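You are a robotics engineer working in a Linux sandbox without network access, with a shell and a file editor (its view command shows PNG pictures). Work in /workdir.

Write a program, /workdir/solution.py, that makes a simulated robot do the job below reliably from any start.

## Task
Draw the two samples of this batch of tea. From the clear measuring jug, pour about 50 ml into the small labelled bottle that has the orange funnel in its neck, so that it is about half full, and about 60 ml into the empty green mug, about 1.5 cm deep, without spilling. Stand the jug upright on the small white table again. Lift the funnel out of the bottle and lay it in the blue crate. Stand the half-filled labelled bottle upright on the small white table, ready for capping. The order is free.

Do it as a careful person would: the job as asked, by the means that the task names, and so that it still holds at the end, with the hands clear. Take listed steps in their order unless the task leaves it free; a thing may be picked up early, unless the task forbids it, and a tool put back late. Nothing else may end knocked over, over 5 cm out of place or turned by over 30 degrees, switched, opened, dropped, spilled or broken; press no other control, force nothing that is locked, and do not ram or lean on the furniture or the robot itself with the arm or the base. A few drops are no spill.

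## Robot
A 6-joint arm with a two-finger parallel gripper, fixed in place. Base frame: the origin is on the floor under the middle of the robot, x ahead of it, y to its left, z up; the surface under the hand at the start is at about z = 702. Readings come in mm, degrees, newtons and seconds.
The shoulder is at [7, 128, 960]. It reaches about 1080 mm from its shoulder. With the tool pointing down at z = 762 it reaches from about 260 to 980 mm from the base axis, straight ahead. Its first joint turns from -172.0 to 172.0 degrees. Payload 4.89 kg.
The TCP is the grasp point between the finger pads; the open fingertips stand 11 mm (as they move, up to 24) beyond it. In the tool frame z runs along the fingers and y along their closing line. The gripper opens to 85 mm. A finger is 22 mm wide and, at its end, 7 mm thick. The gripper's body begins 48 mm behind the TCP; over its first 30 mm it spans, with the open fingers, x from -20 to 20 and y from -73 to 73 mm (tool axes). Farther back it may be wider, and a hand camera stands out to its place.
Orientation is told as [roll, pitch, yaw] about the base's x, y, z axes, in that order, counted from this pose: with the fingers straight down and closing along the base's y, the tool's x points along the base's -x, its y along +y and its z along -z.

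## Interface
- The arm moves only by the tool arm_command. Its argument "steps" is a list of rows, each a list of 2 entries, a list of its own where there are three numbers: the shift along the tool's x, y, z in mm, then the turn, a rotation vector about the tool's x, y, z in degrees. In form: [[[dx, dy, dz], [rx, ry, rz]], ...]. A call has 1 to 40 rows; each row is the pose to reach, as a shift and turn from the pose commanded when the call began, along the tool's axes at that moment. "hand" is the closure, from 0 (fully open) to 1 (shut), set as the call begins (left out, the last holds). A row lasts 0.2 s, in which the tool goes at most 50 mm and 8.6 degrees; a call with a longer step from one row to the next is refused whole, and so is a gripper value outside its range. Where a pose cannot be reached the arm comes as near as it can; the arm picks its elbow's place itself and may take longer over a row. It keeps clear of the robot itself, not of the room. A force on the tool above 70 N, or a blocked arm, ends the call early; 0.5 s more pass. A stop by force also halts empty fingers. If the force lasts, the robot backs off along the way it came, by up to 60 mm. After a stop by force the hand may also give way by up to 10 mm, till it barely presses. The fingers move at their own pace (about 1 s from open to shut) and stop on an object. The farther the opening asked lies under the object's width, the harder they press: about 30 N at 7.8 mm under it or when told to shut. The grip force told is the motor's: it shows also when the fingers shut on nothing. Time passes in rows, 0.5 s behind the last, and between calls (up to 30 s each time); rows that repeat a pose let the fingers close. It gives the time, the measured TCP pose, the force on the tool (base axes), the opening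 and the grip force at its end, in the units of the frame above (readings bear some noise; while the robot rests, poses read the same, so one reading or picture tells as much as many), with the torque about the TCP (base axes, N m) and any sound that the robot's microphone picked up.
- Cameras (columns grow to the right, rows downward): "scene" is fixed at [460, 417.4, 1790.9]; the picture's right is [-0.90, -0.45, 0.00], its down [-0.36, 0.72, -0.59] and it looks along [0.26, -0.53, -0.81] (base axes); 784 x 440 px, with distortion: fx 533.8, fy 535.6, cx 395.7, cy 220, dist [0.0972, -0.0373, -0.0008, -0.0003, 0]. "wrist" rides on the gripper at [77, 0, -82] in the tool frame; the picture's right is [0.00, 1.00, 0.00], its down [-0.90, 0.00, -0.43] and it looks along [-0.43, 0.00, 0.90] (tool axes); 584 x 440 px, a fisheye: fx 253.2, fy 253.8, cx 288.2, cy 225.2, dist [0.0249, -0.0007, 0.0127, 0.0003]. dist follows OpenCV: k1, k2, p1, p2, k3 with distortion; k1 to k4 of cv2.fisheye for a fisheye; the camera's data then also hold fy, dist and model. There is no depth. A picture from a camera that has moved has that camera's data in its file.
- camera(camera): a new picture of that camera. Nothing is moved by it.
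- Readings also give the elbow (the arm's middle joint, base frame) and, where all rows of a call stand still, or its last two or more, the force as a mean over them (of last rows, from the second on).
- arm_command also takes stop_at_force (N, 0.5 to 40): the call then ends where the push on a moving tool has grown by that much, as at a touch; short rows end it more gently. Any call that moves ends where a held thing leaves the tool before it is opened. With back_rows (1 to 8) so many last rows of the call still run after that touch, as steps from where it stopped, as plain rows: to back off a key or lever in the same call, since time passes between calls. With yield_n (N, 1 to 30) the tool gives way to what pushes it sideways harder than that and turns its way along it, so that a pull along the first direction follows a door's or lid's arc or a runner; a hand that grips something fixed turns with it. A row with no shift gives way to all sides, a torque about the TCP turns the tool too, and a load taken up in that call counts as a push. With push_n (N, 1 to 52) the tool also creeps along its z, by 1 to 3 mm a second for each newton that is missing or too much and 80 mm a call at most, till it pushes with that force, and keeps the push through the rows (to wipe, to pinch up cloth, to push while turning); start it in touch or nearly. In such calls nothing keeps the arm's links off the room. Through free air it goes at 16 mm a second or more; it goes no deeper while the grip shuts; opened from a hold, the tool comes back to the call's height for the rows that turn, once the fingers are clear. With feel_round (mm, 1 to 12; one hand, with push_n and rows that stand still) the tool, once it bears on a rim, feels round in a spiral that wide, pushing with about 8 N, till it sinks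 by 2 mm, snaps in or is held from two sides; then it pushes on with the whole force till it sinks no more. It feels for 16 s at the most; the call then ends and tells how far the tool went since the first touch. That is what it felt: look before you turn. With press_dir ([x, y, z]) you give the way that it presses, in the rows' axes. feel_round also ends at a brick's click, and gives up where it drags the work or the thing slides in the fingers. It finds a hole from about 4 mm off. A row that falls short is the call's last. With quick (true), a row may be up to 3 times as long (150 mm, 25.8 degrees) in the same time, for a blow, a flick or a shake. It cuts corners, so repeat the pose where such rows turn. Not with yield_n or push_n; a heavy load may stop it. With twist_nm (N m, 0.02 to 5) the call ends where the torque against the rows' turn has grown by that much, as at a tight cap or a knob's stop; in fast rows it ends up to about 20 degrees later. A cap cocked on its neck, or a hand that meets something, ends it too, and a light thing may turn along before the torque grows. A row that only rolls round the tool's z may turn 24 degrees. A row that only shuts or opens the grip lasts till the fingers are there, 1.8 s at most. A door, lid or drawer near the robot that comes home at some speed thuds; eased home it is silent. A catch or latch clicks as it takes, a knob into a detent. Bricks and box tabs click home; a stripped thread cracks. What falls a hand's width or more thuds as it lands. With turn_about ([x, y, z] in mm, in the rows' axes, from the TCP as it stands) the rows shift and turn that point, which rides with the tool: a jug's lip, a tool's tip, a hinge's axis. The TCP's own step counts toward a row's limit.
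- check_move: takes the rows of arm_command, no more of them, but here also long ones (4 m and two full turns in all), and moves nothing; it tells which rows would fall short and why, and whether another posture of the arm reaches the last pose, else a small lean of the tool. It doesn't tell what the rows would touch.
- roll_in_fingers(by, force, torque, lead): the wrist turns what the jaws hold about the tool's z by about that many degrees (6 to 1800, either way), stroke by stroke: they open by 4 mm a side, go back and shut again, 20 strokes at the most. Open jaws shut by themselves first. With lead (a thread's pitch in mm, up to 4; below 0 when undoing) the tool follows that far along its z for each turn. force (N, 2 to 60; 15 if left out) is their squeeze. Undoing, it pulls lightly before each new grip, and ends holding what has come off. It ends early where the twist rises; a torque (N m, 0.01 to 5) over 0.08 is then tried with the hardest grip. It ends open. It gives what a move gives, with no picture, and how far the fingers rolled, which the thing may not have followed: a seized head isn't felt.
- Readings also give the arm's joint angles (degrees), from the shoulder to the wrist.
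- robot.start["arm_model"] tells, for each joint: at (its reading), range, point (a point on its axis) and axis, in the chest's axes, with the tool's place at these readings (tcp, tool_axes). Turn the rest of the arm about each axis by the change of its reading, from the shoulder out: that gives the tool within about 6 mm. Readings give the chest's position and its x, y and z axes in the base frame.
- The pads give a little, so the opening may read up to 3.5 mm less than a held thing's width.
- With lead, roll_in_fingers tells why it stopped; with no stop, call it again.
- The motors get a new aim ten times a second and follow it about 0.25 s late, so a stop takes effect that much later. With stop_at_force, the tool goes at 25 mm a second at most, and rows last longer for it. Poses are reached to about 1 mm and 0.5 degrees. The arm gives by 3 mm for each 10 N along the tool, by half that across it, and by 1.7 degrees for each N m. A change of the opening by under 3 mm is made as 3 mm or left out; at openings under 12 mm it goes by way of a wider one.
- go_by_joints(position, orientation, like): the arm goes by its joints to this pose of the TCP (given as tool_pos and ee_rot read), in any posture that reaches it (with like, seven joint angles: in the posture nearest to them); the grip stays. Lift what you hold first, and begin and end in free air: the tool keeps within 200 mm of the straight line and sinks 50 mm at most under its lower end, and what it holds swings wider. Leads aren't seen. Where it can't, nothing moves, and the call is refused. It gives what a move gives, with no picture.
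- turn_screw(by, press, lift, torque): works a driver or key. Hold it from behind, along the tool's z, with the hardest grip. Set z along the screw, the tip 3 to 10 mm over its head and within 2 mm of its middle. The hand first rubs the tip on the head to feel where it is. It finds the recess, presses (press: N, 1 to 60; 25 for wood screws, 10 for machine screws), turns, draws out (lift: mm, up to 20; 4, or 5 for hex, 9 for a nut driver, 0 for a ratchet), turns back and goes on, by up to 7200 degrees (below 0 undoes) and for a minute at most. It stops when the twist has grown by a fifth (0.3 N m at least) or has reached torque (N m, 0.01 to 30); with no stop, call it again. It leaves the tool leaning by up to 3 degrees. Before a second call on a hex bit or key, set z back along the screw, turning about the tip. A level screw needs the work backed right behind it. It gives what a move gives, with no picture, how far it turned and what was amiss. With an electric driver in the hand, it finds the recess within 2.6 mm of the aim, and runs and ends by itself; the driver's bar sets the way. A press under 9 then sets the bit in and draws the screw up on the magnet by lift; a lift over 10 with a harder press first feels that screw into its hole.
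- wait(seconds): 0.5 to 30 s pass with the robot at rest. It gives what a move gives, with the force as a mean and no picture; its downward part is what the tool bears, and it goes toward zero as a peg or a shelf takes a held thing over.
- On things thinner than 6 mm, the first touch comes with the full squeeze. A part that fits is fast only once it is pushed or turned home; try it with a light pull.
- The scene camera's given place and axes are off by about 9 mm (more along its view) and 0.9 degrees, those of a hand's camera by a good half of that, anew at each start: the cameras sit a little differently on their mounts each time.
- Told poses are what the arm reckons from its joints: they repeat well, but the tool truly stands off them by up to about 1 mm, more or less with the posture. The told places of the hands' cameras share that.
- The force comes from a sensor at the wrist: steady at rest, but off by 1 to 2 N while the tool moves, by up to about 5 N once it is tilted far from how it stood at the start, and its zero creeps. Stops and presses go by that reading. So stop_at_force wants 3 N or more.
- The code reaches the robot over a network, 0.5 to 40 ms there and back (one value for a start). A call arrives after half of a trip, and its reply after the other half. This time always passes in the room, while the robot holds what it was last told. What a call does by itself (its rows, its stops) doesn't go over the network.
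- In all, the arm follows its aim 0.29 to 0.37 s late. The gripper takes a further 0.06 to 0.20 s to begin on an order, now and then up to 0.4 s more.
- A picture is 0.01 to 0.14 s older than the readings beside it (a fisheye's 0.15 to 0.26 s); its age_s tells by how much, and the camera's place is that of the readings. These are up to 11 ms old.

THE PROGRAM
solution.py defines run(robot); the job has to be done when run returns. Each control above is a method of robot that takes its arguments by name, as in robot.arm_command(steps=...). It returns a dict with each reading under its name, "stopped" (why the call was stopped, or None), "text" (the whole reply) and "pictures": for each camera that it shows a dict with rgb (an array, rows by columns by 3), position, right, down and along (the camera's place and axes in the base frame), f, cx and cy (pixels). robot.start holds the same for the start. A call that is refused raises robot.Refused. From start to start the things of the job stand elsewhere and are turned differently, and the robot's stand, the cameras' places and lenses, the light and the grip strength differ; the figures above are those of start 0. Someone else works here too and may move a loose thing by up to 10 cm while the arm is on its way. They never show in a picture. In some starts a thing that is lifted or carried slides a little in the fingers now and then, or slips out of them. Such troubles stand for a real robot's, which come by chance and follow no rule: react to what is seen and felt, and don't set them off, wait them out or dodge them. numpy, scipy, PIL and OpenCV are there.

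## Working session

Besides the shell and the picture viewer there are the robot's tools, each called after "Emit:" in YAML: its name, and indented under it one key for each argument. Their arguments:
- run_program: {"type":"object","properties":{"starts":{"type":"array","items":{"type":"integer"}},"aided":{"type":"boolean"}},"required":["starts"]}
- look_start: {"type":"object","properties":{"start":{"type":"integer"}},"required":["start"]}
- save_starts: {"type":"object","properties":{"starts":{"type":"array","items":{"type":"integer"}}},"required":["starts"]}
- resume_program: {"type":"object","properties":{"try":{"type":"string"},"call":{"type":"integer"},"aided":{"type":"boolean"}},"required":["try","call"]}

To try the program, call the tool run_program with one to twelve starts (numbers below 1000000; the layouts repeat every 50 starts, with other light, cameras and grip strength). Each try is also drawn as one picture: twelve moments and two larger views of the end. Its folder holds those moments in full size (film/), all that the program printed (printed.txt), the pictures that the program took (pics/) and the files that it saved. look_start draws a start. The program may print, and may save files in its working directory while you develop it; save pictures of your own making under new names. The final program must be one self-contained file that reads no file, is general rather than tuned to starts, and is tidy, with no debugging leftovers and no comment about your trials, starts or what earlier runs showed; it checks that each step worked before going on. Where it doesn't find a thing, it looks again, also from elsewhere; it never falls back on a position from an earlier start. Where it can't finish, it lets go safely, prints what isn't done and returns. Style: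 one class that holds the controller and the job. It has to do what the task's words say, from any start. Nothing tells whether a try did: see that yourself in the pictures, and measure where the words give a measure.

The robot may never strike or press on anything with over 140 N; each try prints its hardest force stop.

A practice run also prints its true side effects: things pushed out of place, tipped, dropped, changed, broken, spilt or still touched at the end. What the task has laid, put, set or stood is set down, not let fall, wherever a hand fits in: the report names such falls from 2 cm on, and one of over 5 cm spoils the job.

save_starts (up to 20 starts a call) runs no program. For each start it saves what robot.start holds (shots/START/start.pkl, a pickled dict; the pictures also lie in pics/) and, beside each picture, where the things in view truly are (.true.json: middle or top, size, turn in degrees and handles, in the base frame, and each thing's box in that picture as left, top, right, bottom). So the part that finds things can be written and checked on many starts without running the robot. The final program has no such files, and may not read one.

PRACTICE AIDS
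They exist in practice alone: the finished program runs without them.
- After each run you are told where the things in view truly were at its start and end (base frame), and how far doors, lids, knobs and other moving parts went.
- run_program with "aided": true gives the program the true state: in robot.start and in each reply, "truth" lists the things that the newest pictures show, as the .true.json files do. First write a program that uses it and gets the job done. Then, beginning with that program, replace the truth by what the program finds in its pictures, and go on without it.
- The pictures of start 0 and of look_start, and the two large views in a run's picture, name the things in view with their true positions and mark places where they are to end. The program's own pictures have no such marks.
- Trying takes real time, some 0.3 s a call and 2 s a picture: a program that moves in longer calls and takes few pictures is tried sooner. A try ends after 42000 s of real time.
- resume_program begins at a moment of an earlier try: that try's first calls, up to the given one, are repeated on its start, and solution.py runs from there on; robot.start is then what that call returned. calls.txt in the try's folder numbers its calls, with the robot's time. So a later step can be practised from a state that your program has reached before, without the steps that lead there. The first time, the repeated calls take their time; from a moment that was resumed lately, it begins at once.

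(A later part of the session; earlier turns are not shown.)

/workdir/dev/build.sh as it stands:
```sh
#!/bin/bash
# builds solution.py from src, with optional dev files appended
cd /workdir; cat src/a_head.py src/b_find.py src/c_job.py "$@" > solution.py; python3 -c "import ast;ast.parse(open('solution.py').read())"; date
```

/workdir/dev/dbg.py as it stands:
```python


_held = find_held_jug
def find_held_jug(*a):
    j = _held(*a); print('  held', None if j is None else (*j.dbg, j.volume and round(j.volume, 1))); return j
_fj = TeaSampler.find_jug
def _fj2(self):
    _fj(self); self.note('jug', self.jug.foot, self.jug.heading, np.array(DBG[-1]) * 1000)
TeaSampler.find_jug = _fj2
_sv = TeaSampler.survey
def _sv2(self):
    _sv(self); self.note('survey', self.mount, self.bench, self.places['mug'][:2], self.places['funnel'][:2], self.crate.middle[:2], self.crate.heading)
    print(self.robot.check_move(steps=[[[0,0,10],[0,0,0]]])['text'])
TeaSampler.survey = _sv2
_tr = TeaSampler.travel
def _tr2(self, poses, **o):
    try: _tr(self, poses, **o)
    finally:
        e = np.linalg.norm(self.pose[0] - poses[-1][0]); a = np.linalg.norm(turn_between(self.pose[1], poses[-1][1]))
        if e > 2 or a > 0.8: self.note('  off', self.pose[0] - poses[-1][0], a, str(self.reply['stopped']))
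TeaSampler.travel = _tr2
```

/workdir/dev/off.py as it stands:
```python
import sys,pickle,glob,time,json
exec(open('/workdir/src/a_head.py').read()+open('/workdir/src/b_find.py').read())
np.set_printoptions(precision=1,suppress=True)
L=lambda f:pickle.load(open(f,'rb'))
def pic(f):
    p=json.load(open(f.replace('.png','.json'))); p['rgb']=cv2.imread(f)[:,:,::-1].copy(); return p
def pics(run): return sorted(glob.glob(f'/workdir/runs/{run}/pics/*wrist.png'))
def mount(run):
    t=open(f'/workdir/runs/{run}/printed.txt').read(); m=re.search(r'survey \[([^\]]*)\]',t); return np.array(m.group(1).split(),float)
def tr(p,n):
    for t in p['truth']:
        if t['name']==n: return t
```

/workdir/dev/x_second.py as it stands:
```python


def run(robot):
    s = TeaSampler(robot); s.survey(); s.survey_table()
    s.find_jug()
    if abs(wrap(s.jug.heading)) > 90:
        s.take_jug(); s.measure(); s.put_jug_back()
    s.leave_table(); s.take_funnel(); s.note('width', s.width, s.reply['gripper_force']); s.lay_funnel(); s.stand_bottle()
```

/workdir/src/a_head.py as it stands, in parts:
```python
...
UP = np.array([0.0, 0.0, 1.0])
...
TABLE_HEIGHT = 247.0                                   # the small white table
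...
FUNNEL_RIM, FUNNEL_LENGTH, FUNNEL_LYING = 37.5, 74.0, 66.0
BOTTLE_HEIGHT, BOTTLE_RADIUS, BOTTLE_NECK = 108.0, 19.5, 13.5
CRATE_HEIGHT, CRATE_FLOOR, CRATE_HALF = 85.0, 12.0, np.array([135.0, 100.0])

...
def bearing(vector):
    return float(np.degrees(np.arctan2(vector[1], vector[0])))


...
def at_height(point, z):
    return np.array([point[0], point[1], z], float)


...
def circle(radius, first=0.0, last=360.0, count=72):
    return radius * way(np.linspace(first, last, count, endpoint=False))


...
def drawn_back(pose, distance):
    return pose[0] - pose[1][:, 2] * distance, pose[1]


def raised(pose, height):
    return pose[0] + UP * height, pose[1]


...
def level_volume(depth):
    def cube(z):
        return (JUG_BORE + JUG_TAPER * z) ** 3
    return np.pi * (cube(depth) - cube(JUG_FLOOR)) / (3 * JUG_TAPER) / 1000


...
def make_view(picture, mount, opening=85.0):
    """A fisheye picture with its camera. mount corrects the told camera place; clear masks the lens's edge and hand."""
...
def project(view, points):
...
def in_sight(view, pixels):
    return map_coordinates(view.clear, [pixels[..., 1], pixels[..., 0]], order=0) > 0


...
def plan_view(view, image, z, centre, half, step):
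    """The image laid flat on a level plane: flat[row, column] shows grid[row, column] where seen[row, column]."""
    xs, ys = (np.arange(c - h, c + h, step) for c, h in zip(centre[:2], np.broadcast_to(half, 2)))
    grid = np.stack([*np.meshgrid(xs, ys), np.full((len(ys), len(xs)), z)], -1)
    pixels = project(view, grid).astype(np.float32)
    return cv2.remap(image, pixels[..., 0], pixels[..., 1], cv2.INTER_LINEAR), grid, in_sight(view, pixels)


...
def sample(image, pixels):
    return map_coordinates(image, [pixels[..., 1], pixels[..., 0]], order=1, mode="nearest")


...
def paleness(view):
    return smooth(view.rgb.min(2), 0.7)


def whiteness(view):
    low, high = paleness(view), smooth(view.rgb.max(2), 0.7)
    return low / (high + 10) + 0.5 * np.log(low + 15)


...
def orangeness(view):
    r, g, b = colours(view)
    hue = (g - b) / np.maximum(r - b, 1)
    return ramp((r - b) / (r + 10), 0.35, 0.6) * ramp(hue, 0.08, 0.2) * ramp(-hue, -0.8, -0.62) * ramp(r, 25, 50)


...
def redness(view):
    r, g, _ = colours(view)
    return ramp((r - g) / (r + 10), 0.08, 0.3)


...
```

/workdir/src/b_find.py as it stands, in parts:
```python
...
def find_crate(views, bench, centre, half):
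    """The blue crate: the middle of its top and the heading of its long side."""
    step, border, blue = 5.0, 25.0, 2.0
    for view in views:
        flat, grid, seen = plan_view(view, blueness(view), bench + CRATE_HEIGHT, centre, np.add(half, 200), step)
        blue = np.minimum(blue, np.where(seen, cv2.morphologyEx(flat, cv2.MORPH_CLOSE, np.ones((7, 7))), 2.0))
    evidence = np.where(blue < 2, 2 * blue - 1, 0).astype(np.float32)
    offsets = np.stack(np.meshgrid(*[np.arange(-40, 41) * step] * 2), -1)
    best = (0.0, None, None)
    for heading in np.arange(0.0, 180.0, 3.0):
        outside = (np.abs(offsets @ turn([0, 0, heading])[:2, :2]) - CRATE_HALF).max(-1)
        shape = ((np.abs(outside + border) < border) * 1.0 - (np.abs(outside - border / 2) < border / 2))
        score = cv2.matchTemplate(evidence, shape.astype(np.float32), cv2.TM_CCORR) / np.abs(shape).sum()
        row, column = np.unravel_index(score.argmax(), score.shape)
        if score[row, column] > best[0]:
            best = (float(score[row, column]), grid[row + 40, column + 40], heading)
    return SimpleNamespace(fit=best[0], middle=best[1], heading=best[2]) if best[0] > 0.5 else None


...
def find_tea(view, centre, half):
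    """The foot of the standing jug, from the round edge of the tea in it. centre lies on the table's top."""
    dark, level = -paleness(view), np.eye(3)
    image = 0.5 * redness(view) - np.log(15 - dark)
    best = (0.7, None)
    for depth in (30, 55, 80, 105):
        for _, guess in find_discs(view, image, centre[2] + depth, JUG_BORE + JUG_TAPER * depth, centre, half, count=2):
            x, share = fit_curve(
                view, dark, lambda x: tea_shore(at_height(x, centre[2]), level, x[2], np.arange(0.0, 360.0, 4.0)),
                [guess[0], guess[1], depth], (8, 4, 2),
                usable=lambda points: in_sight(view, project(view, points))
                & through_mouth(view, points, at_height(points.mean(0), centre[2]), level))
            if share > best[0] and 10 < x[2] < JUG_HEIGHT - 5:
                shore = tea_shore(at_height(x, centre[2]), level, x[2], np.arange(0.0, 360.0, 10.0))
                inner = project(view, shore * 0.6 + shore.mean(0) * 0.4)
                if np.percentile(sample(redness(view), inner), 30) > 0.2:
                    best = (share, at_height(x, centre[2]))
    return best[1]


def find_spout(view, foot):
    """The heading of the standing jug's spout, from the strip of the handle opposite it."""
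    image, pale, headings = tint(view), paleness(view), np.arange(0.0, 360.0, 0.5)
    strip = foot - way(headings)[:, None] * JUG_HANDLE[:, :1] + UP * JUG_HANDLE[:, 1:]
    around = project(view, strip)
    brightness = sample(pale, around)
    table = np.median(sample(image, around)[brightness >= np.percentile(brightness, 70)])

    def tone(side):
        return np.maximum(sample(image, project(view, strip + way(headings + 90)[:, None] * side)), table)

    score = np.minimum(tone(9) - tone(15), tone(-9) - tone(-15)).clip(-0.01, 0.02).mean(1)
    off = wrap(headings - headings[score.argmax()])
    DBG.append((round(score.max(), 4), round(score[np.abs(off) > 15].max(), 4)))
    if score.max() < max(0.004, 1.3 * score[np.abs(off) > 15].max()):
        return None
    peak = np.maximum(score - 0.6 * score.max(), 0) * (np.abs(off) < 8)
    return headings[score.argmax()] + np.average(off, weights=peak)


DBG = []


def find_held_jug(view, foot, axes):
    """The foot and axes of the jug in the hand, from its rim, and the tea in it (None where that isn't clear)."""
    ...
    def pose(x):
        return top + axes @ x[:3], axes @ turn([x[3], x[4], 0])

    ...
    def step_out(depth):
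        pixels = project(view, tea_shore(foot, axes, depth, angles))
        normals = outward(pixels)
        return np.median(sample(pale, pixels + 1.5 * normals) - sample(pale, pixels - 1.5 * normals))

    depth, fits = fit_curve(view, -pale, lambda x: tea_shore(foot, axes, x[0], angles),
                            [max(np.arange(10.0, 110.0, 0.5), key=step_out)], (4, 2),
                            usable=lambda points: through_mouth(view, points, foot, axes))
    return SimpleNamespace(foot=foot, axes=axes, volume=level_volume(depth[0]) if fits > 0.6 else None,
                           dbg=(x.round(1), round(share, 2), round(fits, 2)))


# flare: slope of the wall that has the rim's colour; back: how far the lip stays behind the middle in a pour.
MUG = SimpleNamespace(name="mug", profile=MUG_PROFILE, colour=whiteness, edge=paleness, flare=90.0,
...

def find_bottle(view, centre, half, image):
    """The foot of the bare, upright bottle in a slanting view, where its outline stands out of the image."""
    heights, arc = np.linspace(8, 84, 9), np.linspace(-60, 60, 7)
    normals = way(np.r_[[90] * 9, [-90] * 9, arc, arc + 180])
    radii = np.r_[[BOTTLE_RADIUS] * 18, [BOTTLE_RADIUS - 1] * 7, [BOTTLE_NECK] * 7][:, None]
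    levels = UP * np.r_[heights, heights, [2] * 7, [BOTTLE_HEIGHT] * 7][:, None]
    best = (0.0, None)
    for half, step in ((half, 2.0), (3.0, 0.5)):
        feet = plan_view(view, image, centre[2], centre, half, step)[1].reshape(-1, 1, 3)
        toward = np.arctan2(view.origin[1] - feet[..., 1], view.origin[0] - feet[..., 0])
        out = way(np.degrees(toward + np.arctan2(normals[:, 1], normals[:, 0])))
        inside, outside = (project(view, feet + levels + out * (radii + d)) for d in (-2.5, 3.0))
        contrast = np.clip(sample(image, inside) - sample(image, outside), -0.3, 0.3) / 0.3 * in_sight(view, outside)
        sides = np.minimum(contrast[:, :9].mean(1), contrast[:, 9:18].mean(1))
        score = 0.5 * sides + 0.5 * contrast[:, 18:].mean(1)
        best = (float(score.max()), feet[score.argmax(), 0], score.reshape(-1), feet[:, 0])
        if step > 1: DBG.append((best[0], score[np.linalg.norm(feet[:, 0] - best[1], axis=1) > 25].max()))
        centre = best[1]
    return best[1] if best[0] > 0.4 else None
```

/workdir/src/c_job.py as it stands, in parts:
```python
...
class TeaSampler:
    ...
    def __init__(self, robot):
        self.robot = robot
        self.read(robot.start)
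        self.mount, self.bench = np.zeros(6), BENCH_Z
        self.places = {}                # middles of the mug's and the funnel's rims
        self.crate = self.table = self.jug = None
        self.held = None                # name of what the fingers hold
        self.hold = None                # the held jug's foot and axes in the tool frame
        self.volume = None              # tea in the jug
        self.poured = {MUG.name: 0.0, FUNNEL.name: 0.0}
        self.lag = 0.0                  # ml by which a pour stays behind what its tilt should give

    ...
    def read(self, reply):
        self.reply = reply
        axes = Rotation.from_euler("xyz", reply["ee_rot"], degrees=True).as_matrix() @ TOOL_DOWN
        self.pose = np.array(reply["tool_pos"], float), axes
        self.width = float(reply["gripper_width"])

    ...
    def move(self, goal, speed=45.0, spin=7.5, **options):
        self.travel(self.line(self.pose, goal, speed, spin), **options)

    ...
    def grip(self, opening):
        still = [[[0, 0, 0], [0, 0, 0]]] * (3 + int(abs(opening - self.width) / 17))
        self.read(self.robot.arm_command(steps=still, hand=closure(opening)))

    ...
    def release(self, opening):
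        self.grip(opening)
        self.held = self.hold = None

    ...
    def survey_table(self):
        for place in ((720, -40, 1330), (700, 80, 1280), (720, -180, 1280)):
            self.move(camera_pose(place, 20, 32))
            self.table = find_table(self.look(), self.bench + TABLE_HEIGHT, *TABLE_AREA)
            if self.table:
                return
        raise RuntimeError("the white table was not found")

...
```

View /workdir/pics/a.png

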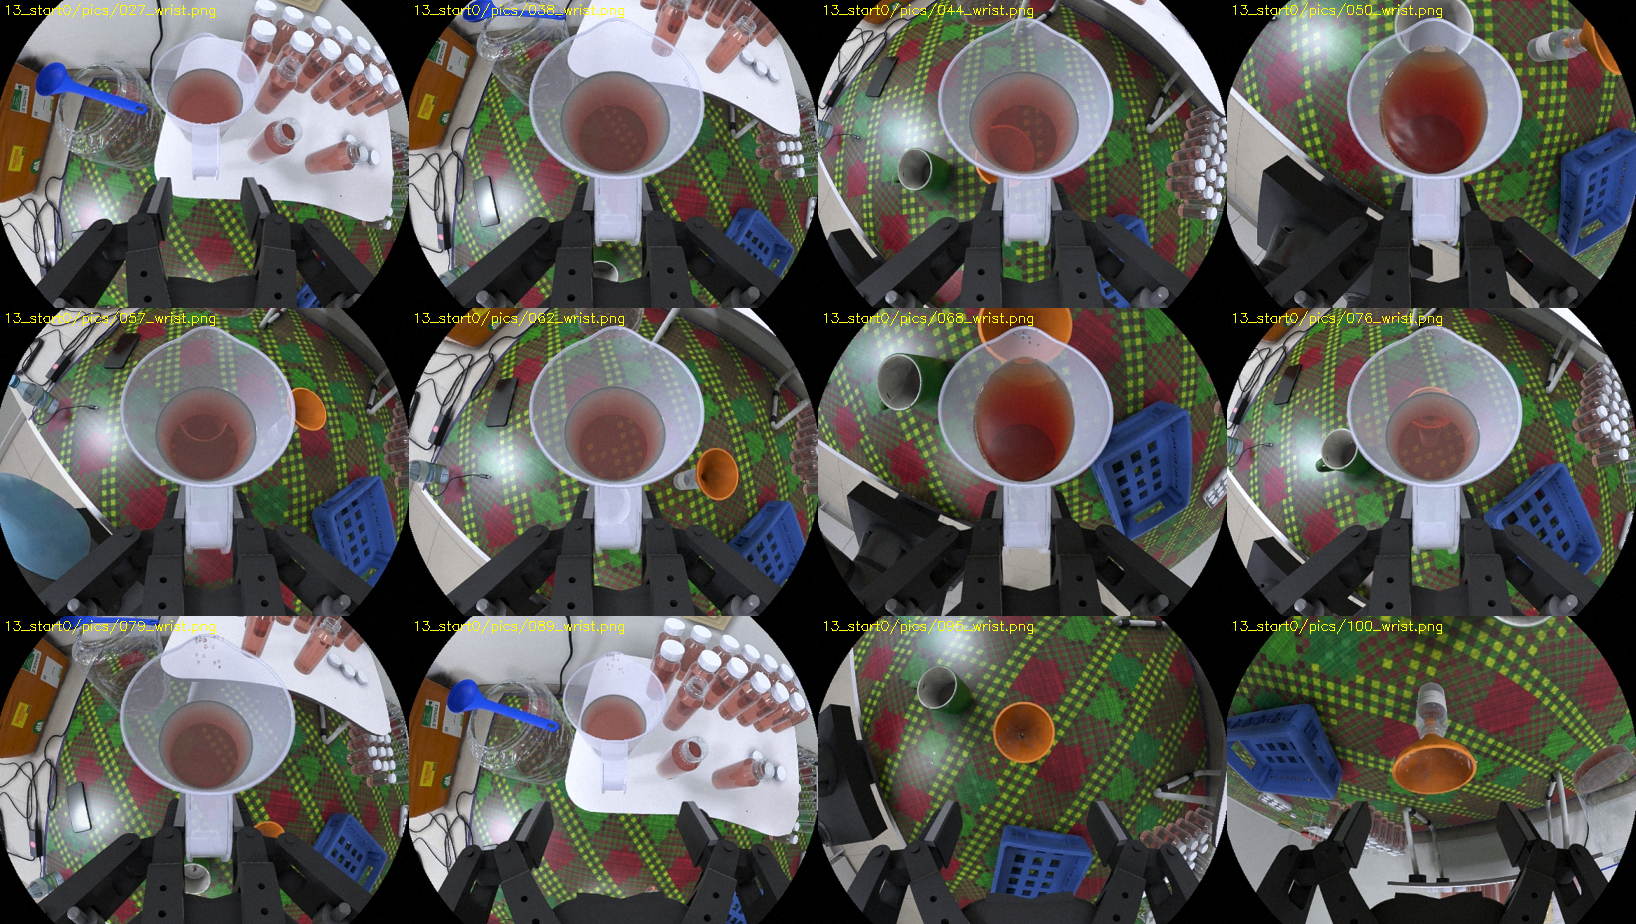

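```bash
cd /workdir && python3 - <<'E'
import re
s=open('src/b_find.py').read()
i=s.index('\n\ndef find_bottle(')
s=s[:i]
s=s.replace("    DBG.append((round(score.max(), 4), round(score[np.abs(off) > 15].max(), 4)))\n","").replace("DBG = []\n\n\n","")
s=s.replace("""volume=level_volume(depth[0]) if fits > 0.6 else None,
                           dbg=(x.round(1), round(share, 2), round(fits, 2)))""","volume=level_volume(depth[0]) if fits > 0.6 else None)")
new='''def find_bottle(view, image, centre, half):
    """The foot of the bare, upright bottle, where its outline stands out of the image on all sides."""
    radii, heights = BOTTLE_PROFILE.T[:, :, None]
    out = circle(1.0, count=24)[:, None]
    for half, step in ((half, 2.5), (3.0, 0.5)):
        feet = plan_view(view, image, centre[2], centre, half, step)[1].reshape(-1, 1, 1, 3)
        inside, wall, outside = (feet + UP * heights + out * (radii + gap) for gap in (-2.5, 1.5, 3.0))
        rays, inside, outside = wall - view.origin, project(view, inside), project(view, outside)
        outline = np.ones(rays.shape[:-1], bool)
        for radius, height in BOTTLE_PROFILE:
            crossing = view.origin + rays * (centre[2] + height - view.origin[2]) / rays[..., 2:]
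            outline &= np.linalg.norm((crossing - feet)[..., :2], axis=-1) > radius
        contrast = np.clip((sample(image, inside) - sample(image, outside)) / 0.25, -1, 1) * in_sight(view, outside)
        sides = (contrast * outline).reshape(len(feet), 4, -1).sum(2) / outline.reshape(len(feet), 4, -1).sum(2)
        score = (sides.mean(1) + sides.min(1)) / 2
        centre = feet[score.argmax(), 0, 0]
    return centre if score.max() > 0.45 else None


def find_loose_funnel(view, floor, centre, half):
    """The funnel on a level floor: the middle of what shows, and the heading of its stem (None if that points up)."""
    step = 2.0
    flat, grid, seen = plan_view(view, orangeness(view), floor + 22, centre, half, step)
    orange = cv2.morphologyEx(((flat > 0.5) & seen).astype(np.uint8), cv2.MORPH_OPEN, np.ones((3, 3)))
    count, labels, stats, _ = cv2.connectedComponentsWithStats(orange)
    if count < 2 or stats[1:, cv2.CC_STAT_AREA].max() * step ** 2 < 1500:
        return None
    points = grid[labels == 1 + stats[1:, cv2.CC_STAT_AREA].argmax()]
    middle = points.mean(0)
    reach = np.linalg.norm(points - middle, axis=1)
    tip = points[reach > reach.max() - 6].mean(0) - middle
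    return SimpleNamespace(middle=middle, heading=bearing(tip) if np.linalg.norm(tip) > 41 else None)


'''
s=s.replace("# flare: slope",new+"# flare: slope")
open('src/b_find.py','w').write(s)
h=open('src/a_head.py').read()
h=h.replace("BOTTLE_HEIGHT, BOTTLE_RADIUS, BOTTLE_NECK = 108.0, 19.5, 13.5\n","BOTTLE_PROFILE = np.array([(19, 2), (19.5, 21), (19.5, 40), (19.5, 59), (19.5, 78), (13.5, 108)])\n")
h=h.replace("def whiteness(view):","def lightness(view):\n    return np.log(paleness(view) + 15)\n\n\ndef whiteness(view):")
open('src/a_head.py','w').write(h)
s=open('src/b_find.py').read()
s=s.replace("0.5 * redness(view) - np.log(15 - dark)","0.5 * redness(view) - lightness(view)")
open('src/b_find.py','w').write(s)
E
cat > dev/t8.py <<'E'
exec(open('/workdir/dev/off.py').read())
src=open('/workdir/src/b_find.py').read()
exec(src.replace("        centre = feet[score.argmax(), 0, 0]\n","        centre = feet[score.argmax(), 0, 0]; far=np.linalg.norm(feet[:,0,0]-centre,axis=1)>25; print('   ',round(score.max(),2),round(score[far].max(),2) if far.any() else '',end='')\n").replace("    return SimpleNamespace(fit=best[0]","    print('crate',best); return SimpleNamespace(fit=best[0]").replace("    return SimpleNamespace(middle=middle, heading=bearing(tip)","    print(len(points)*4,reach.max(),np.linalg.norm(tip)); return SimpleNamespace(middle=middle, heading=bearing(tip)"))
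r='014_start2'; m=mount(r)
V=lambda n,w=85:make_view(pic(f'/workdir/runs/{r}/pics/{n}_wrist.png'),m,w)
for n,T,sg in (('056',(570,-50,702),1),('060',(570,-50,702),1),('079',(852,-232,949),-1)):
    v=V(n); T=np.array(T,float); t=time.time()
    k=find_bottle(v,sg*lightness(v),T+[20,10,0],110); print(n,None if k is None else k-T,round(time.time()-t,1))
for n in ('052','056','060'): print(find_loose_funnel(V(n),714,np.array([370,-170.]),150))
v=V('042',72.7); p=pic(f'/workdir/runs/{r}/pics/042_wrist.png')
find_crate([v],702,np.array([370,-170.]),130)
v.clear[orangeness(v)>0.3]=0
find_crate([v],702,np.array([370,-170.]),130)
find_crate([V('052')],702,np.array([370,-170.]),130)
E
python3 dev/t8.py; grep -n "hand" runs/014_start2/calls.txt | cut -c1-200 | tail -8
```

```text
    0.74 0.31    0.8 056 [ 0.5 -1.   0. ] 0.9
    1.0 0.38    1.0 060 [ 1.  -2.5  0. ] 0.7
    0.55 0.41    0.58 079 [-0.5  0.5  0. ] 0.6
3548 52.72742072970254 49.55924055506019
namespace(middle=array([ 365.7, -165.5,  736. ]), heading=162.03672227516833)
6592 64.62174077167076 7.577112119315222
namespace(middle=array([ 347.6, -173. ,  736. ]), heading=None)
5900 56.555207192748966 6.372987198394945
namespace(middle=array([ 357.3, -176.8,  736. ]), heading=None)
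crate (0.44711848235527357, array([ 370., -170.,  787.]), np.float64(69.0))
crate (0.4530568013202567, array([ 370., -170.,  787.]), np.float64(69.0))
crate (0.5844327244467437, array([ 370., -170.,  787.]), np.float64(69.0))
```

```bash
cd /workdir && python3 - <<'E'
s=open('src/c_job.py').read()
s=s.replace('''        self.volume = None              # tea in the jug
''','''        self.let_go_at = None           # where the fingers last let go of a thing, or lost it
        self.volume = None              # tea in the jug
''')
s=s.replace('''            name, self.held = self.held.name, None
            raise''','''            name, self.held, self.let_go_at = self.held.name, None, self.pose[0]
            raise''')
s=s.replace('''        self.held = None
        self.grip(min(self.width + 24, 85))
        self.move(drawn_back(self.pose, 75), 20)
        self.grip(85)
''','''        self.held, self.let_go_at = None, self.pose[0]
        self.grip(min(self.width + 24, 85))
        self.move(drawn_back(self.pose, distance), 20)
        self.grip(85)
''').replace("def release(self):","def release(self, distance=75.0):")
s=s.replace('''        self.held = None
        self.grip(min(self.width + 24, 85))
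        self.move(raised(drawn_back(self.pose, 40), 150), 25)
''','''        self.release(35)
        self.move(raised(self.pose, 150), 25)
''')
s=s.replace('''        if "bottle" in self.places and not self.holds("bottle"):
            self.survey_table()
            self.take_bottle()
        spot = self.table.places[np.argmax(np.minimum(self.table.room, 55) - self.table.places[:, 0] / 20)]
        if self.holds("bottle"):
''','''        if not self.held and ("bottle" in self.places or self.let_go_at[0] < self.table.front):
            self.places.setdefault("bottle", at_height(self.let_go_at, self.bench + BOTTLE_PROFILE[-1, 1]))
            self.survey_table()
            self.take_bottle()
        if self.held:
            spot = self.table.places[np.argmax(np.minimum(self.table.room, 55) - self.table.places[:, 0] / 20)]
''')
s=s.replace("find_bottle(view, -lightness(view), spot, 20)","find_bottle(view, -lightness(view), at_height(self.let_go_at, self.bench + TABLE_HEIGHT), 20)")
open('src/c_job.py','w').write(s)
E
dev/build.sh dev/dbg.py
```

```text
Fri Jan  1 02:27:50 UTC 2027
```

Emit:
run_program:
  starts: [0,5,33,36]

```text
start 0: the program ran to its end; ended at 210 s after 142 calls; force stops 0; side effects: none; picture: runs/015_start0/film.png
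truly, at the start (base frame, mm): measuring jug middle [907.0, 81.0, 1009.0], turned 10.0 degrees; labelled sample bottle middle [570.0, -100.0, 756.0], turned -90.0 degrees; tasting mug middle [439.0, 35.0, 749.0], turned 146.0 degrees; white lap table top [965.0, -100.0, 949.0], turned -90.0 degrees; small orange funnel middle [570.0, -100.0, 815.0], turned -90.0 degrees; crate top [503.0, -442.0, 714.0], turned 62.0 degrees; blue bottle cap middle [256.0, 474.0, 862.0], turned -70.0 degrees
truly, at the end (base frame, mm): measuring jug middle [909.0, 80.0, 1009.0], turned 10.0 degrees; labelled sample bottle middle [860.0, -282.0, 1003.0], turned -132.0 degrees; tasting mug middle [439.0, 35.0, 749.0], turned 146.0 degrees; white lap table top [965.0, -100.0, 949.0], turned -90.0 degrees; small orange funnel middle [494.0, -417.0, 735.0], turned -106.0 degrees; open tea bottle middle [890.0, -105.0, 1003.0], turned 50.0 degrees
13.3 survey [-2.8  5.5  5.4  0.1 -0.  -0.2] 702.0 [454.6  25.4] [ 570.8 -100. ] [ 505. -435.] 63.0
26.1 jug [921.2  83.9 949. ] 10.2
36.4 take jug 22.4 29.4
48.2 sight mug 369.1 [453.8  25.1] [ 570.8 -100. ]
56.3   rim mug [ 0.8 -0.2] 100
65.3 pour mug True head 49.0 amount 60.0 lag 40.0
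70.2 sight mug 312.8 [453.7  25.1] [ 570.8 -100. ]
Poured 56 ml into the mug.
74.6 sight funnel 313.3 [454.   25.4] [ 569.6 -100.7]
83.0   rim funnel [ 0.2 -0. ] 100
92.0 pour funnel True head 29.0 amount 50.0 lag 41.8
97.0 sight funnel 262.9 [453.9  25.4] [ 571.2 -100.9]
Poured 50 ml into the funnel.
110.2 down jug [860.7  72.5] 1.5 w 22.4
128.0   rim funnel [1.2 0.7] 67
131.8 take funnel 73.2 10.4
140.1   crate [ 505. -440.] 63.0
146.6 down funnel [ 523.5 -433.6] 2.9 w 72.8
153.8   loose [ 513.5 -422.5] 160.4
164.8   bottle sight_bottle [ 567.3 -102.2  702. ]
168.3   bottle take_bottle [ 566.8 -102.7  702. ]
173.0 take bottle 37.9 17.0
188.0 down bottle [ 855.  -280.4] 0.1 w 37.9
195.4   bottle stand_bottle None
197.7   bottle stand_bottle None
200.0   bottle stand_bottle None
Trouble: the bottle is not seen standing on the white table.
200.0 recover [ 722.3 -224.4 1136.5] 85.3 None
206.9   bottle stand_bottle None
209.1   bottle stand_bottle [ 860.5 -282.9  949. ]
The job is done.

start 5: the program ran to its end; ended at 394 s after 266 calls; force stops 0; side effects: none; picture: runs/015_start5/film.png
truly, at the start (base frame, mm): measuring jug middle [879.0, 186.0, 1009.0], turned 180.0 degrees; labelled sample bottle middle [570.0, 0.0, 756.0], turned -90.0 degrees; tasting mug middle [406.0, 217.0, 749.0], turned -74.0 degrees; white lap table top [965.0, 0.0, 949.0], turned -90.0 degrees; small orange funnel middle [570.0, 0.0, 815.0], turned -90.0 degrees; crate top [584.0, -262.0, 714.0], turned 19.0 degrees
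truly, at the end (base frame, mm): measuring jug middle [847.0, 172.0, 1009.0], turned 21.0 degrees; labelled sample bottle middle [858.0, -183.0, 1003.0], turned -136.0 degrees; tasting mug middle [406.0, 217.0, 749.0], turned -74.0 degrees; white lap table top [965.0, 0.0, 949.0], turned -90.0 degrees; small orange funnel middle [566.0, -251.0, 735.0], turned -151.0 degrees; crate top [584.0, -262.0, 714.0], turned 19.0 degrees
24.3 survey [ 0.8 -0.1  2.4  0.4 -0.1 -0. ] 701.9 [401.2 233.9] [569.9  -0.8] [ 580. -260.] 18.0
37.2 jug [862.5 184.2 948.9] 180.5
65.5 jug [861.9 181.3 948.9] 276.4
92.4 jug [860.6 179.2 948.9] 329.1
107.7 jug [860.4 179.2 948.9] 329.0
135.9 jug [859.2 176.5 948.9] 20.8
147.1 take jug 22.3 20.8
159.3 sight mug 368.3 [400.5 234.5] [569.9  -0.8]
167.6   rim mug [ 2.2 -1.2] 100
176.5 pour mug True head 70.8 amount 60.0 lag 40.0
181.6 sight mug 314.7 [400.7 234.6] [569.9  -0.8]
Poured 54 ml into the mug.
186.5 sight funnel 313.1 [400.7 234.6] [569.6  -1.3]
195.0   rim funnel [ 0.8 -0.1] 100
204.1 pour funnel True head 39.7 amount 50.0 lag 43.2
209.0 sight funnel 264.5 [400.6 236.5] [572.    1.9]
Poured 49 ml into the funnel.
220.9 down jug [800.2 154.2] 1.5 w 22.3
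238.7   rim funnel [ 3.7 -3.3] 54
248.7   rim funnel [-2.2 -1.3] 0
258.4   rim funnel [-2.  -1.3] 0
268.4   rim funnel [ 3.9 -3.1] 49
Trouble: the funnel was not found in the bottle.
268.4 recover [539.2  10.3 913.2] 84.9 None
283.5   rim funnel [ 3.2 -2.5] 52
287.7 take funnel 71.3 7.0
297.1   crate [ 585. -265.] 18.0
303.9 down funnel [ 580.  -281.8] 1.5 w 71.3
311.6   loose [ 574.1 -267.9] 113.0
320.4   bottle sight_bottle [567.8  -3.1 701.9]
324.2   bottle take_bottle [567.8  -3.6 701.9]
329.8 take bottle 37.3 17.1
344.9 down bottle [ 853.8 -182.4] 0.1 w 37.3
352.6   bottle stand_bottle None
354.9   bottle stand_bottle None
357.3   bottle stand_bottle None
Trouble: the bottle is not seen standing on the white table.
357.3 recover [ 720.6 -131.1 1136.3] 85.1 None
364.4   bottle stand_bottle None
366.7   bottle stand_bottle None
369.1   bottle stand_bottle None
Trouble: the bottle is not seen standing on the white table.
369.1 recover [ 587.9  -79.2 1277.2] 85.1 None
376.2   bottle stand_bottle None
378.6   bottle stand_bottle None
380.9   bottle stand_bottle None
Trouble: the bottle is not seen standing on the white table.
380.9 recover [ 454.5  -27.8 1419.1] 85.1 None
388.1   bottle stand_bottle None
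389.6   off [ 9.9 -0.4 -4.2] 0.2 None ['move', 'stand_bottle', 'attempt']
Trouble: a move fell short (out of reach).
390.8 recover [ 331.2  -26.6 1536.5] 85.1 None
393.1   off [ 42.3  -1.8 -77.1] 0.1 None ['_rc2', 'attempt', 'run']
Not done: stand the bottle on the white table.

start 33: the program ran to its end; ended at 226 s after 150 calls; force stops 0; side effects: none; picture: runs/015_start33/film.png
truly, at the start (base frame, mm): measuring jug middle [907.0, 131.0, 1009.0], turned 10.0 degrees; labelled sample bottle middle [570.0, -50.0, 756.0], turned -90.0 degrees; tasting mug middle [282.0, 93.0, 749.0], turned 159.0 degrees; white lap table top [965.0, -50.0, 949.0], turned -90.0 degrees; small orange funnel middle [570.0, -50.0, 815.0], turned -90.0 degrees; crate top [365.0, -384.0, 714.0], turned -96.0 degrees; open tea bottle middle [890.0, -55.0, 1003.0], turned 50.0 degrees
truly, at the end (base frame, mm): measuring jug middle [908.0, 132.0, 1009.0], turned 10.0 degrees; labelled sample bottle middle [860.0, -238.0, 1003.0], turned -136.0 degrees; tasting mug middle [282.0, 93.0, 749.0], turned 159.0 degrees; white lap table top [965.0, -50.0, 949.0], turned -90.0 degrees; small orange funnel middle [357.0, -374.0, 735.0], turned -89.0 degrees
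truly, parts that move: right table leg turns from 0 (shut) to 99 (open) degrees: -0 at the start, -0 to -0 on the way, -0 at the end
11.6 survey [ 2.8  2.1  4.2 -0.2  0.  -0.1] 702.1 [299.   86.6] [570.4 -50.7] [ 365. -380.] 84.0
24.9 jug [921.4 132.3 949.1] 9.8
35.1 take jug 22.4 34.6
50.8 sight mug 369.4 [299.3  86.6] [570.4 -50.7]
59.2   rim mug [0.1 0.5] 100
68.1 pour mug True head 113.4 amount 60.0 lag 40.0
73.1 sight mug 312.7 [299.3  86.3] [570.4 -50.7]
Poured 57 ml into the mug.
80.3 sight funnel 311.0 [299.3  86.3] [570.2 -52.1]
88.7   held [-0.2  0.2 -0.6] [ 0.1  0.1 -0. ] None
88.7   rim funnel [-0.   0.7] 100
97.9 pour funnel True head 34.1 amount 50.0 lag 41.6
102.7 sight funnel 262.0 [299.3  86.3] [568.8 -52. ]
Poured 49 ml into the funnel.
114.5 down jug [859.9 122.1] 2.4 w 22.4
132.9   rim funnel [ 4.1 -0.3] 72
137.5 take funnel 72.0 11.6
146.0   crate [ 365. -385.] 84.0
152.8 down funnel [ 390.6 -379.9] 1.6 w 72.0
160.4   loose [ 377.3 -374.8] 176.2
170.9   bottle sight_bottle [567.7 -53.2 702.1]
174.7   bottle take_bottle [568.2 -54.2 702.1]
179.4 take bottle 37.5 19.2
194.6 down bottle [ 856.3 -237.9] 0.2 w 37.5
202.2   bottle stand_bottle None
204.5   bottle stand_bottle None
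206.8   bottle stand_bottle None
Trouble: the bottle is not seen standing on the white table.
206.8 recover [ 723.  -184.  1137.5] 85.1 None
213.8   bottle stand_bottle None
216.1   bottle stand_bottle None
218.4   bottle stand_bottle None
Trouble: the bottle is not seen standing on the white table.
218.4 recover [ 590.  -129.6 1278.7] 85.1 None
225.5   bottle stand_bottle [ 859.3 -241.4  949.1]
The job is done.

start 36: the program ran to its end; ended at 288 s after 190 calls; force stops 0; side effects: none; picture: runs/015_start36/film.png
truly, at the start (base frame, mm): measuring jug middle [957.0, 81.0, 1009.0], turned 10.0 degrees; labelled sample bottle middle [620.0, -100.0, 756.0], turned -90.0 degrees; tasting mug middle [825.0, 91.0, 749.0], turned -45.0 degrees; white lap table top [1015.0, -100.0, 949.0], turned -90.0 degrees; small orange funnel middle [620.0, -100.0, 815.0], turned -90.0 degrees; crate top [594.0, -545.0, 714.0], turned -5.0 degrees
truly, at the end (base frame, mm): measuring jug middle [960.0, 82.0, 1009.0], turned 10.0 degrees; labelled sample bottle middle [909.0, -288.0, 1003.0], turned -135.0 degrees; tasting mug middle [825.0, 91.0, 749.0], turned -45.0 degrees; white lap table top [1015.0, -100.0, 949.0], turned -90.0 degrees; small orange funnel middle [594.0, -549.0, 735.0], turned 6.0 degrees; crate top [594.0, -545.0, 714.0], turned -5.0 degrees; open tea bottle middle [940.0, -105.0, 1003.0], turned 50.0 degrees
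truly, parts that move: left table leg turns from 0 (shut) to 99 (open) degrees: -0 at the start, -0 to -0 on the way, -0 at the end; phone side button slides from 0 (shut) to 1 (open) mm: -0 at the start, -0 to -0 on the way, -0 at the end
25.2 survey [-5.2 -0.1 -5.6  0.2 -0.2  0.2] 702.0 [813.3 103.2] [ 620.6 -101.1] [ 595. -540.] 174.0
37.6 jug [971.8  81.6 949. ] 9.9
48.3 take jug 22.8 44.4
60.7 sight mug 369.8 [811.9 102. ] [ 620.6 -101.1]
68.9   rim mug [0.8 0. ] 100
77.9 pour mug True head 22.6 amount 60.0 lag 40.0
82.9 sight mug 316.0 [811.9 102. ] [ 620.6 -101.1]
Poured 54 ml into the mug.
89.2 sight funnel 314.7 [811.9 102. ] [ 619.9 -101.6]
97.6   rim funnel [ 0.8 -0.5] 100
106.8 pour funnel True head 31.2 amount 50.0 lag 43.1
111.6 sight funnel 266.8 [812.8 105. ] [ 621.9 -100.2]
Poured 48 ml into the funnel.
125.0 down jug [910.4  72.4] 2.0 w 22.8
143.5   rim funnel [-2.2  1.3] 49
153.0   rim funnel [-1.2  1. ] 40
162.9   rim funnel [-2.2  1. ] 47
172.8   rim funnel [-1.8  1. ] 49
Trouble: the funnel was not found in the bottle.
172.8 recover [592.5 -87.  914.2] 85.1 None
188.0   rim funnel [-1.6  1. ] 45
197.5   rim funnel [-1.5  1.5] 51
201.5 take funnel 72.0 15.4
212.9   crate [ 595. -545.] 174.0
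219.8 down funnel [ 595.8 -515.1] 1.7 w 72.0
227.5   loose [ 593.5 -528.2] -90.8
240.6   bottle sight_bottle [ 617.9 -103.1  702. ]
244.5   bottle take_bottle [ 617.4 -103.1  702. ]
249.6 take bottle 37.5 28.2
264.9 down bottle [ 905.5 -288.2] -0.3 w 37.5
273.0   bottle stand_bottle None
275.3   bottle stand_bottle None
277.7   bottle stand_bottle None
Trouble: the bottle is not seen standing on the white table.
277.7 recover [ 772.8 -233.3 1136.7] 85.1 None
284.8   bottle stand_bottle None
287.3   bottle stand_bottle [ 908.5 -290.7  949. ]
The job is done.
```

```bash
cd /workdir && for r in 015_start0 015_start5 015_start33 015_start36; do echo $r $(ls runs/$r/pics/*wrist.png | xargs -n1 basename | cut -c1-3); done
```

```text
015_start0 000 003 007 011 015 018 022 026 037 043 049 059 065 071 081 085 095 101 105 114 123 128 132 137 152 155 159 165 168
015_start5 000 003 007 011 015 019 023 026 030 034 047 050 055 067 070 075 080 083 088 099 102 106 116 122 128 137 143 148 157 161 170 175 180 184 188 193 197 201 206 213 218 225 234 238 242 246 260 264 267 273 276 279 286 289 292 298
015_start33 000 003 007 011 015 018 022 026 037 043 049 059 066 073 083 087 097 103 107 116 125 129 133 138 153 156 159 166 169 172 179
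015_start36 000 003 007 011 015 019 023 026 030 034 045 051 057 067 074 080 090 094 104 110 114 119 123 128 132 137 141 149 154 158 163 171 180 184 188 192 207 210 213 220 223
```

View /workdir/runs/015_start0/film.png

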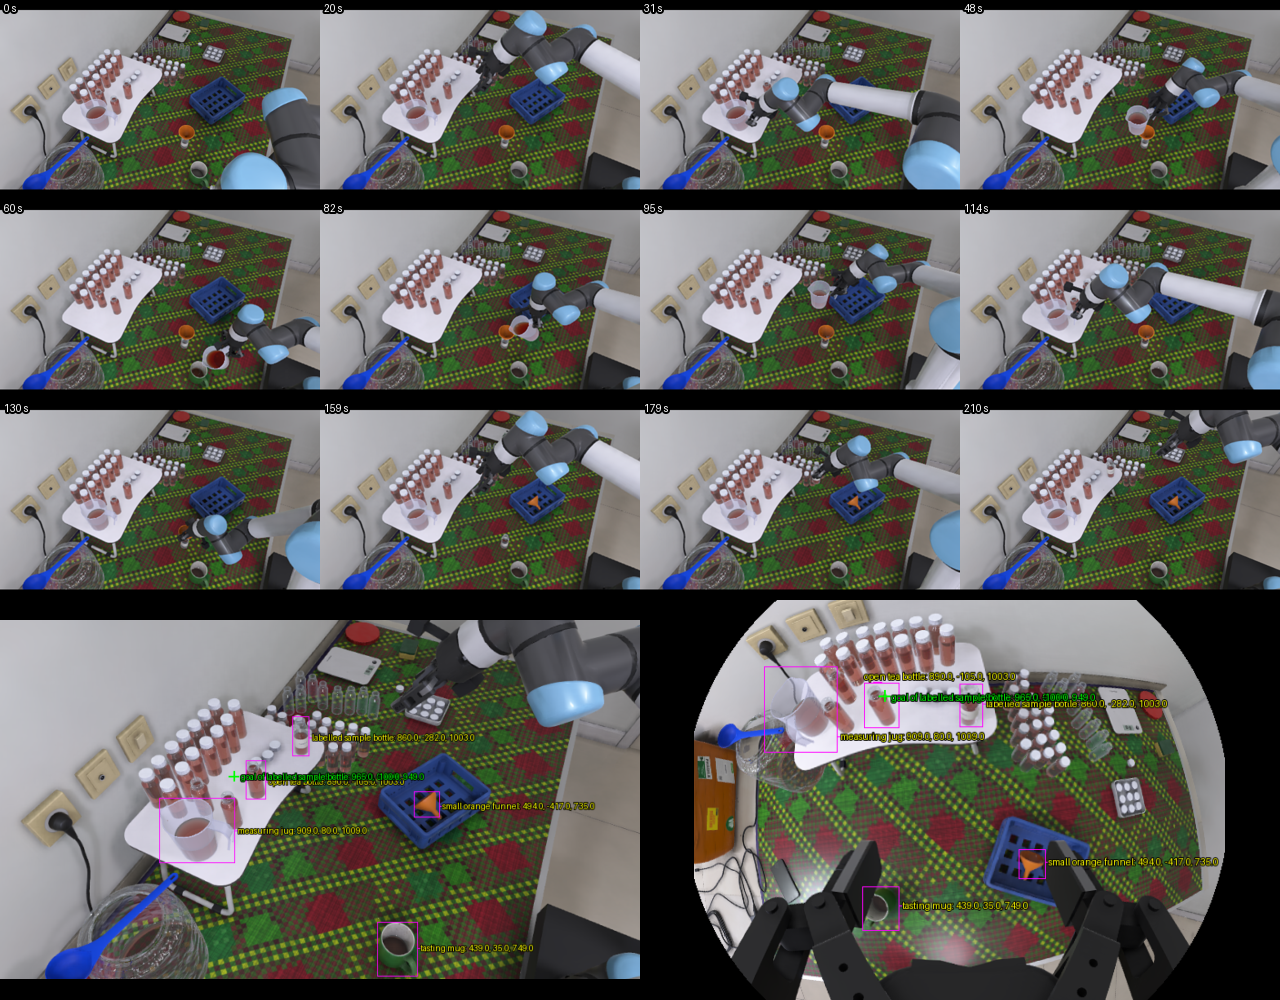

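```bash
cd /workdir && cat > dev/t9.py <<'E'
exec(open('/workdir/dev/off.py').read())
ims=[]
def crop(r,n,T,rings,sc=3,w=150):
    v=make_view(pic(f'/workdir/runs/{r}/pics/{n}_wrist.png'),mount(r)); T=np.array(T,float)
    im=cv2.resize(v.rgb[:,:,::-1],None,fx=sc,fy=sc,interpolation=cv2.INTER_CUBIC)
    for rr,z in rings:
        for p in project(v,T+circle(rr,count=12)+UP*z): cv2.circle(im,tuple(int(a) for a in (p*sc+sc/2-.5).round()),1,(0,255,255),-1)
    c=(project(v,T+UP*np.mean([z for _,z in rings]))*sc).astype(int)+w; im=cv2.copyMakeBorder(im,w,w,w,w,0)
    ims.append(im[c[1]-w:c[1]+w,c[0]-w:c[0]+w])
B=BOTTLE_PROFILE[[0,4,5]]
for r,n,T in (('015_start0','105',(570,-100,702)),('015_start5','161',(570,0,702)),('015_start5','170',(570,0,702)),('015_start36','114',(620,-100,702)),('015_start33','107',(570,-50,702))): crop(r,n,T,[(37.5,151)],2)
for r,n,T in (('015_start0','132',(570,-100,702)),('015_start0','137',(570,-100,702)),('015_start5','246',(570,0,702)),('015_start36','188',(620,-100,702)),('015_start36','192',(620,-100,702)),
  ('015_start0','152',(860,-282,949)),('015_start0','155',(860,-282,949)),('015_start5','260',(858,-183,949)),('015_start5','276',(858,-183,949)),('015_start36','210',(909,-288,949))): crop(r,n,T,B)
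cv2.imwrite('/workdir/pics/a.png',np.vstack([np.hstack(ims[i:i+5]) for i in (0,5,10)]))
E
python3 dev/t9.py
```

```text
(no output)
```

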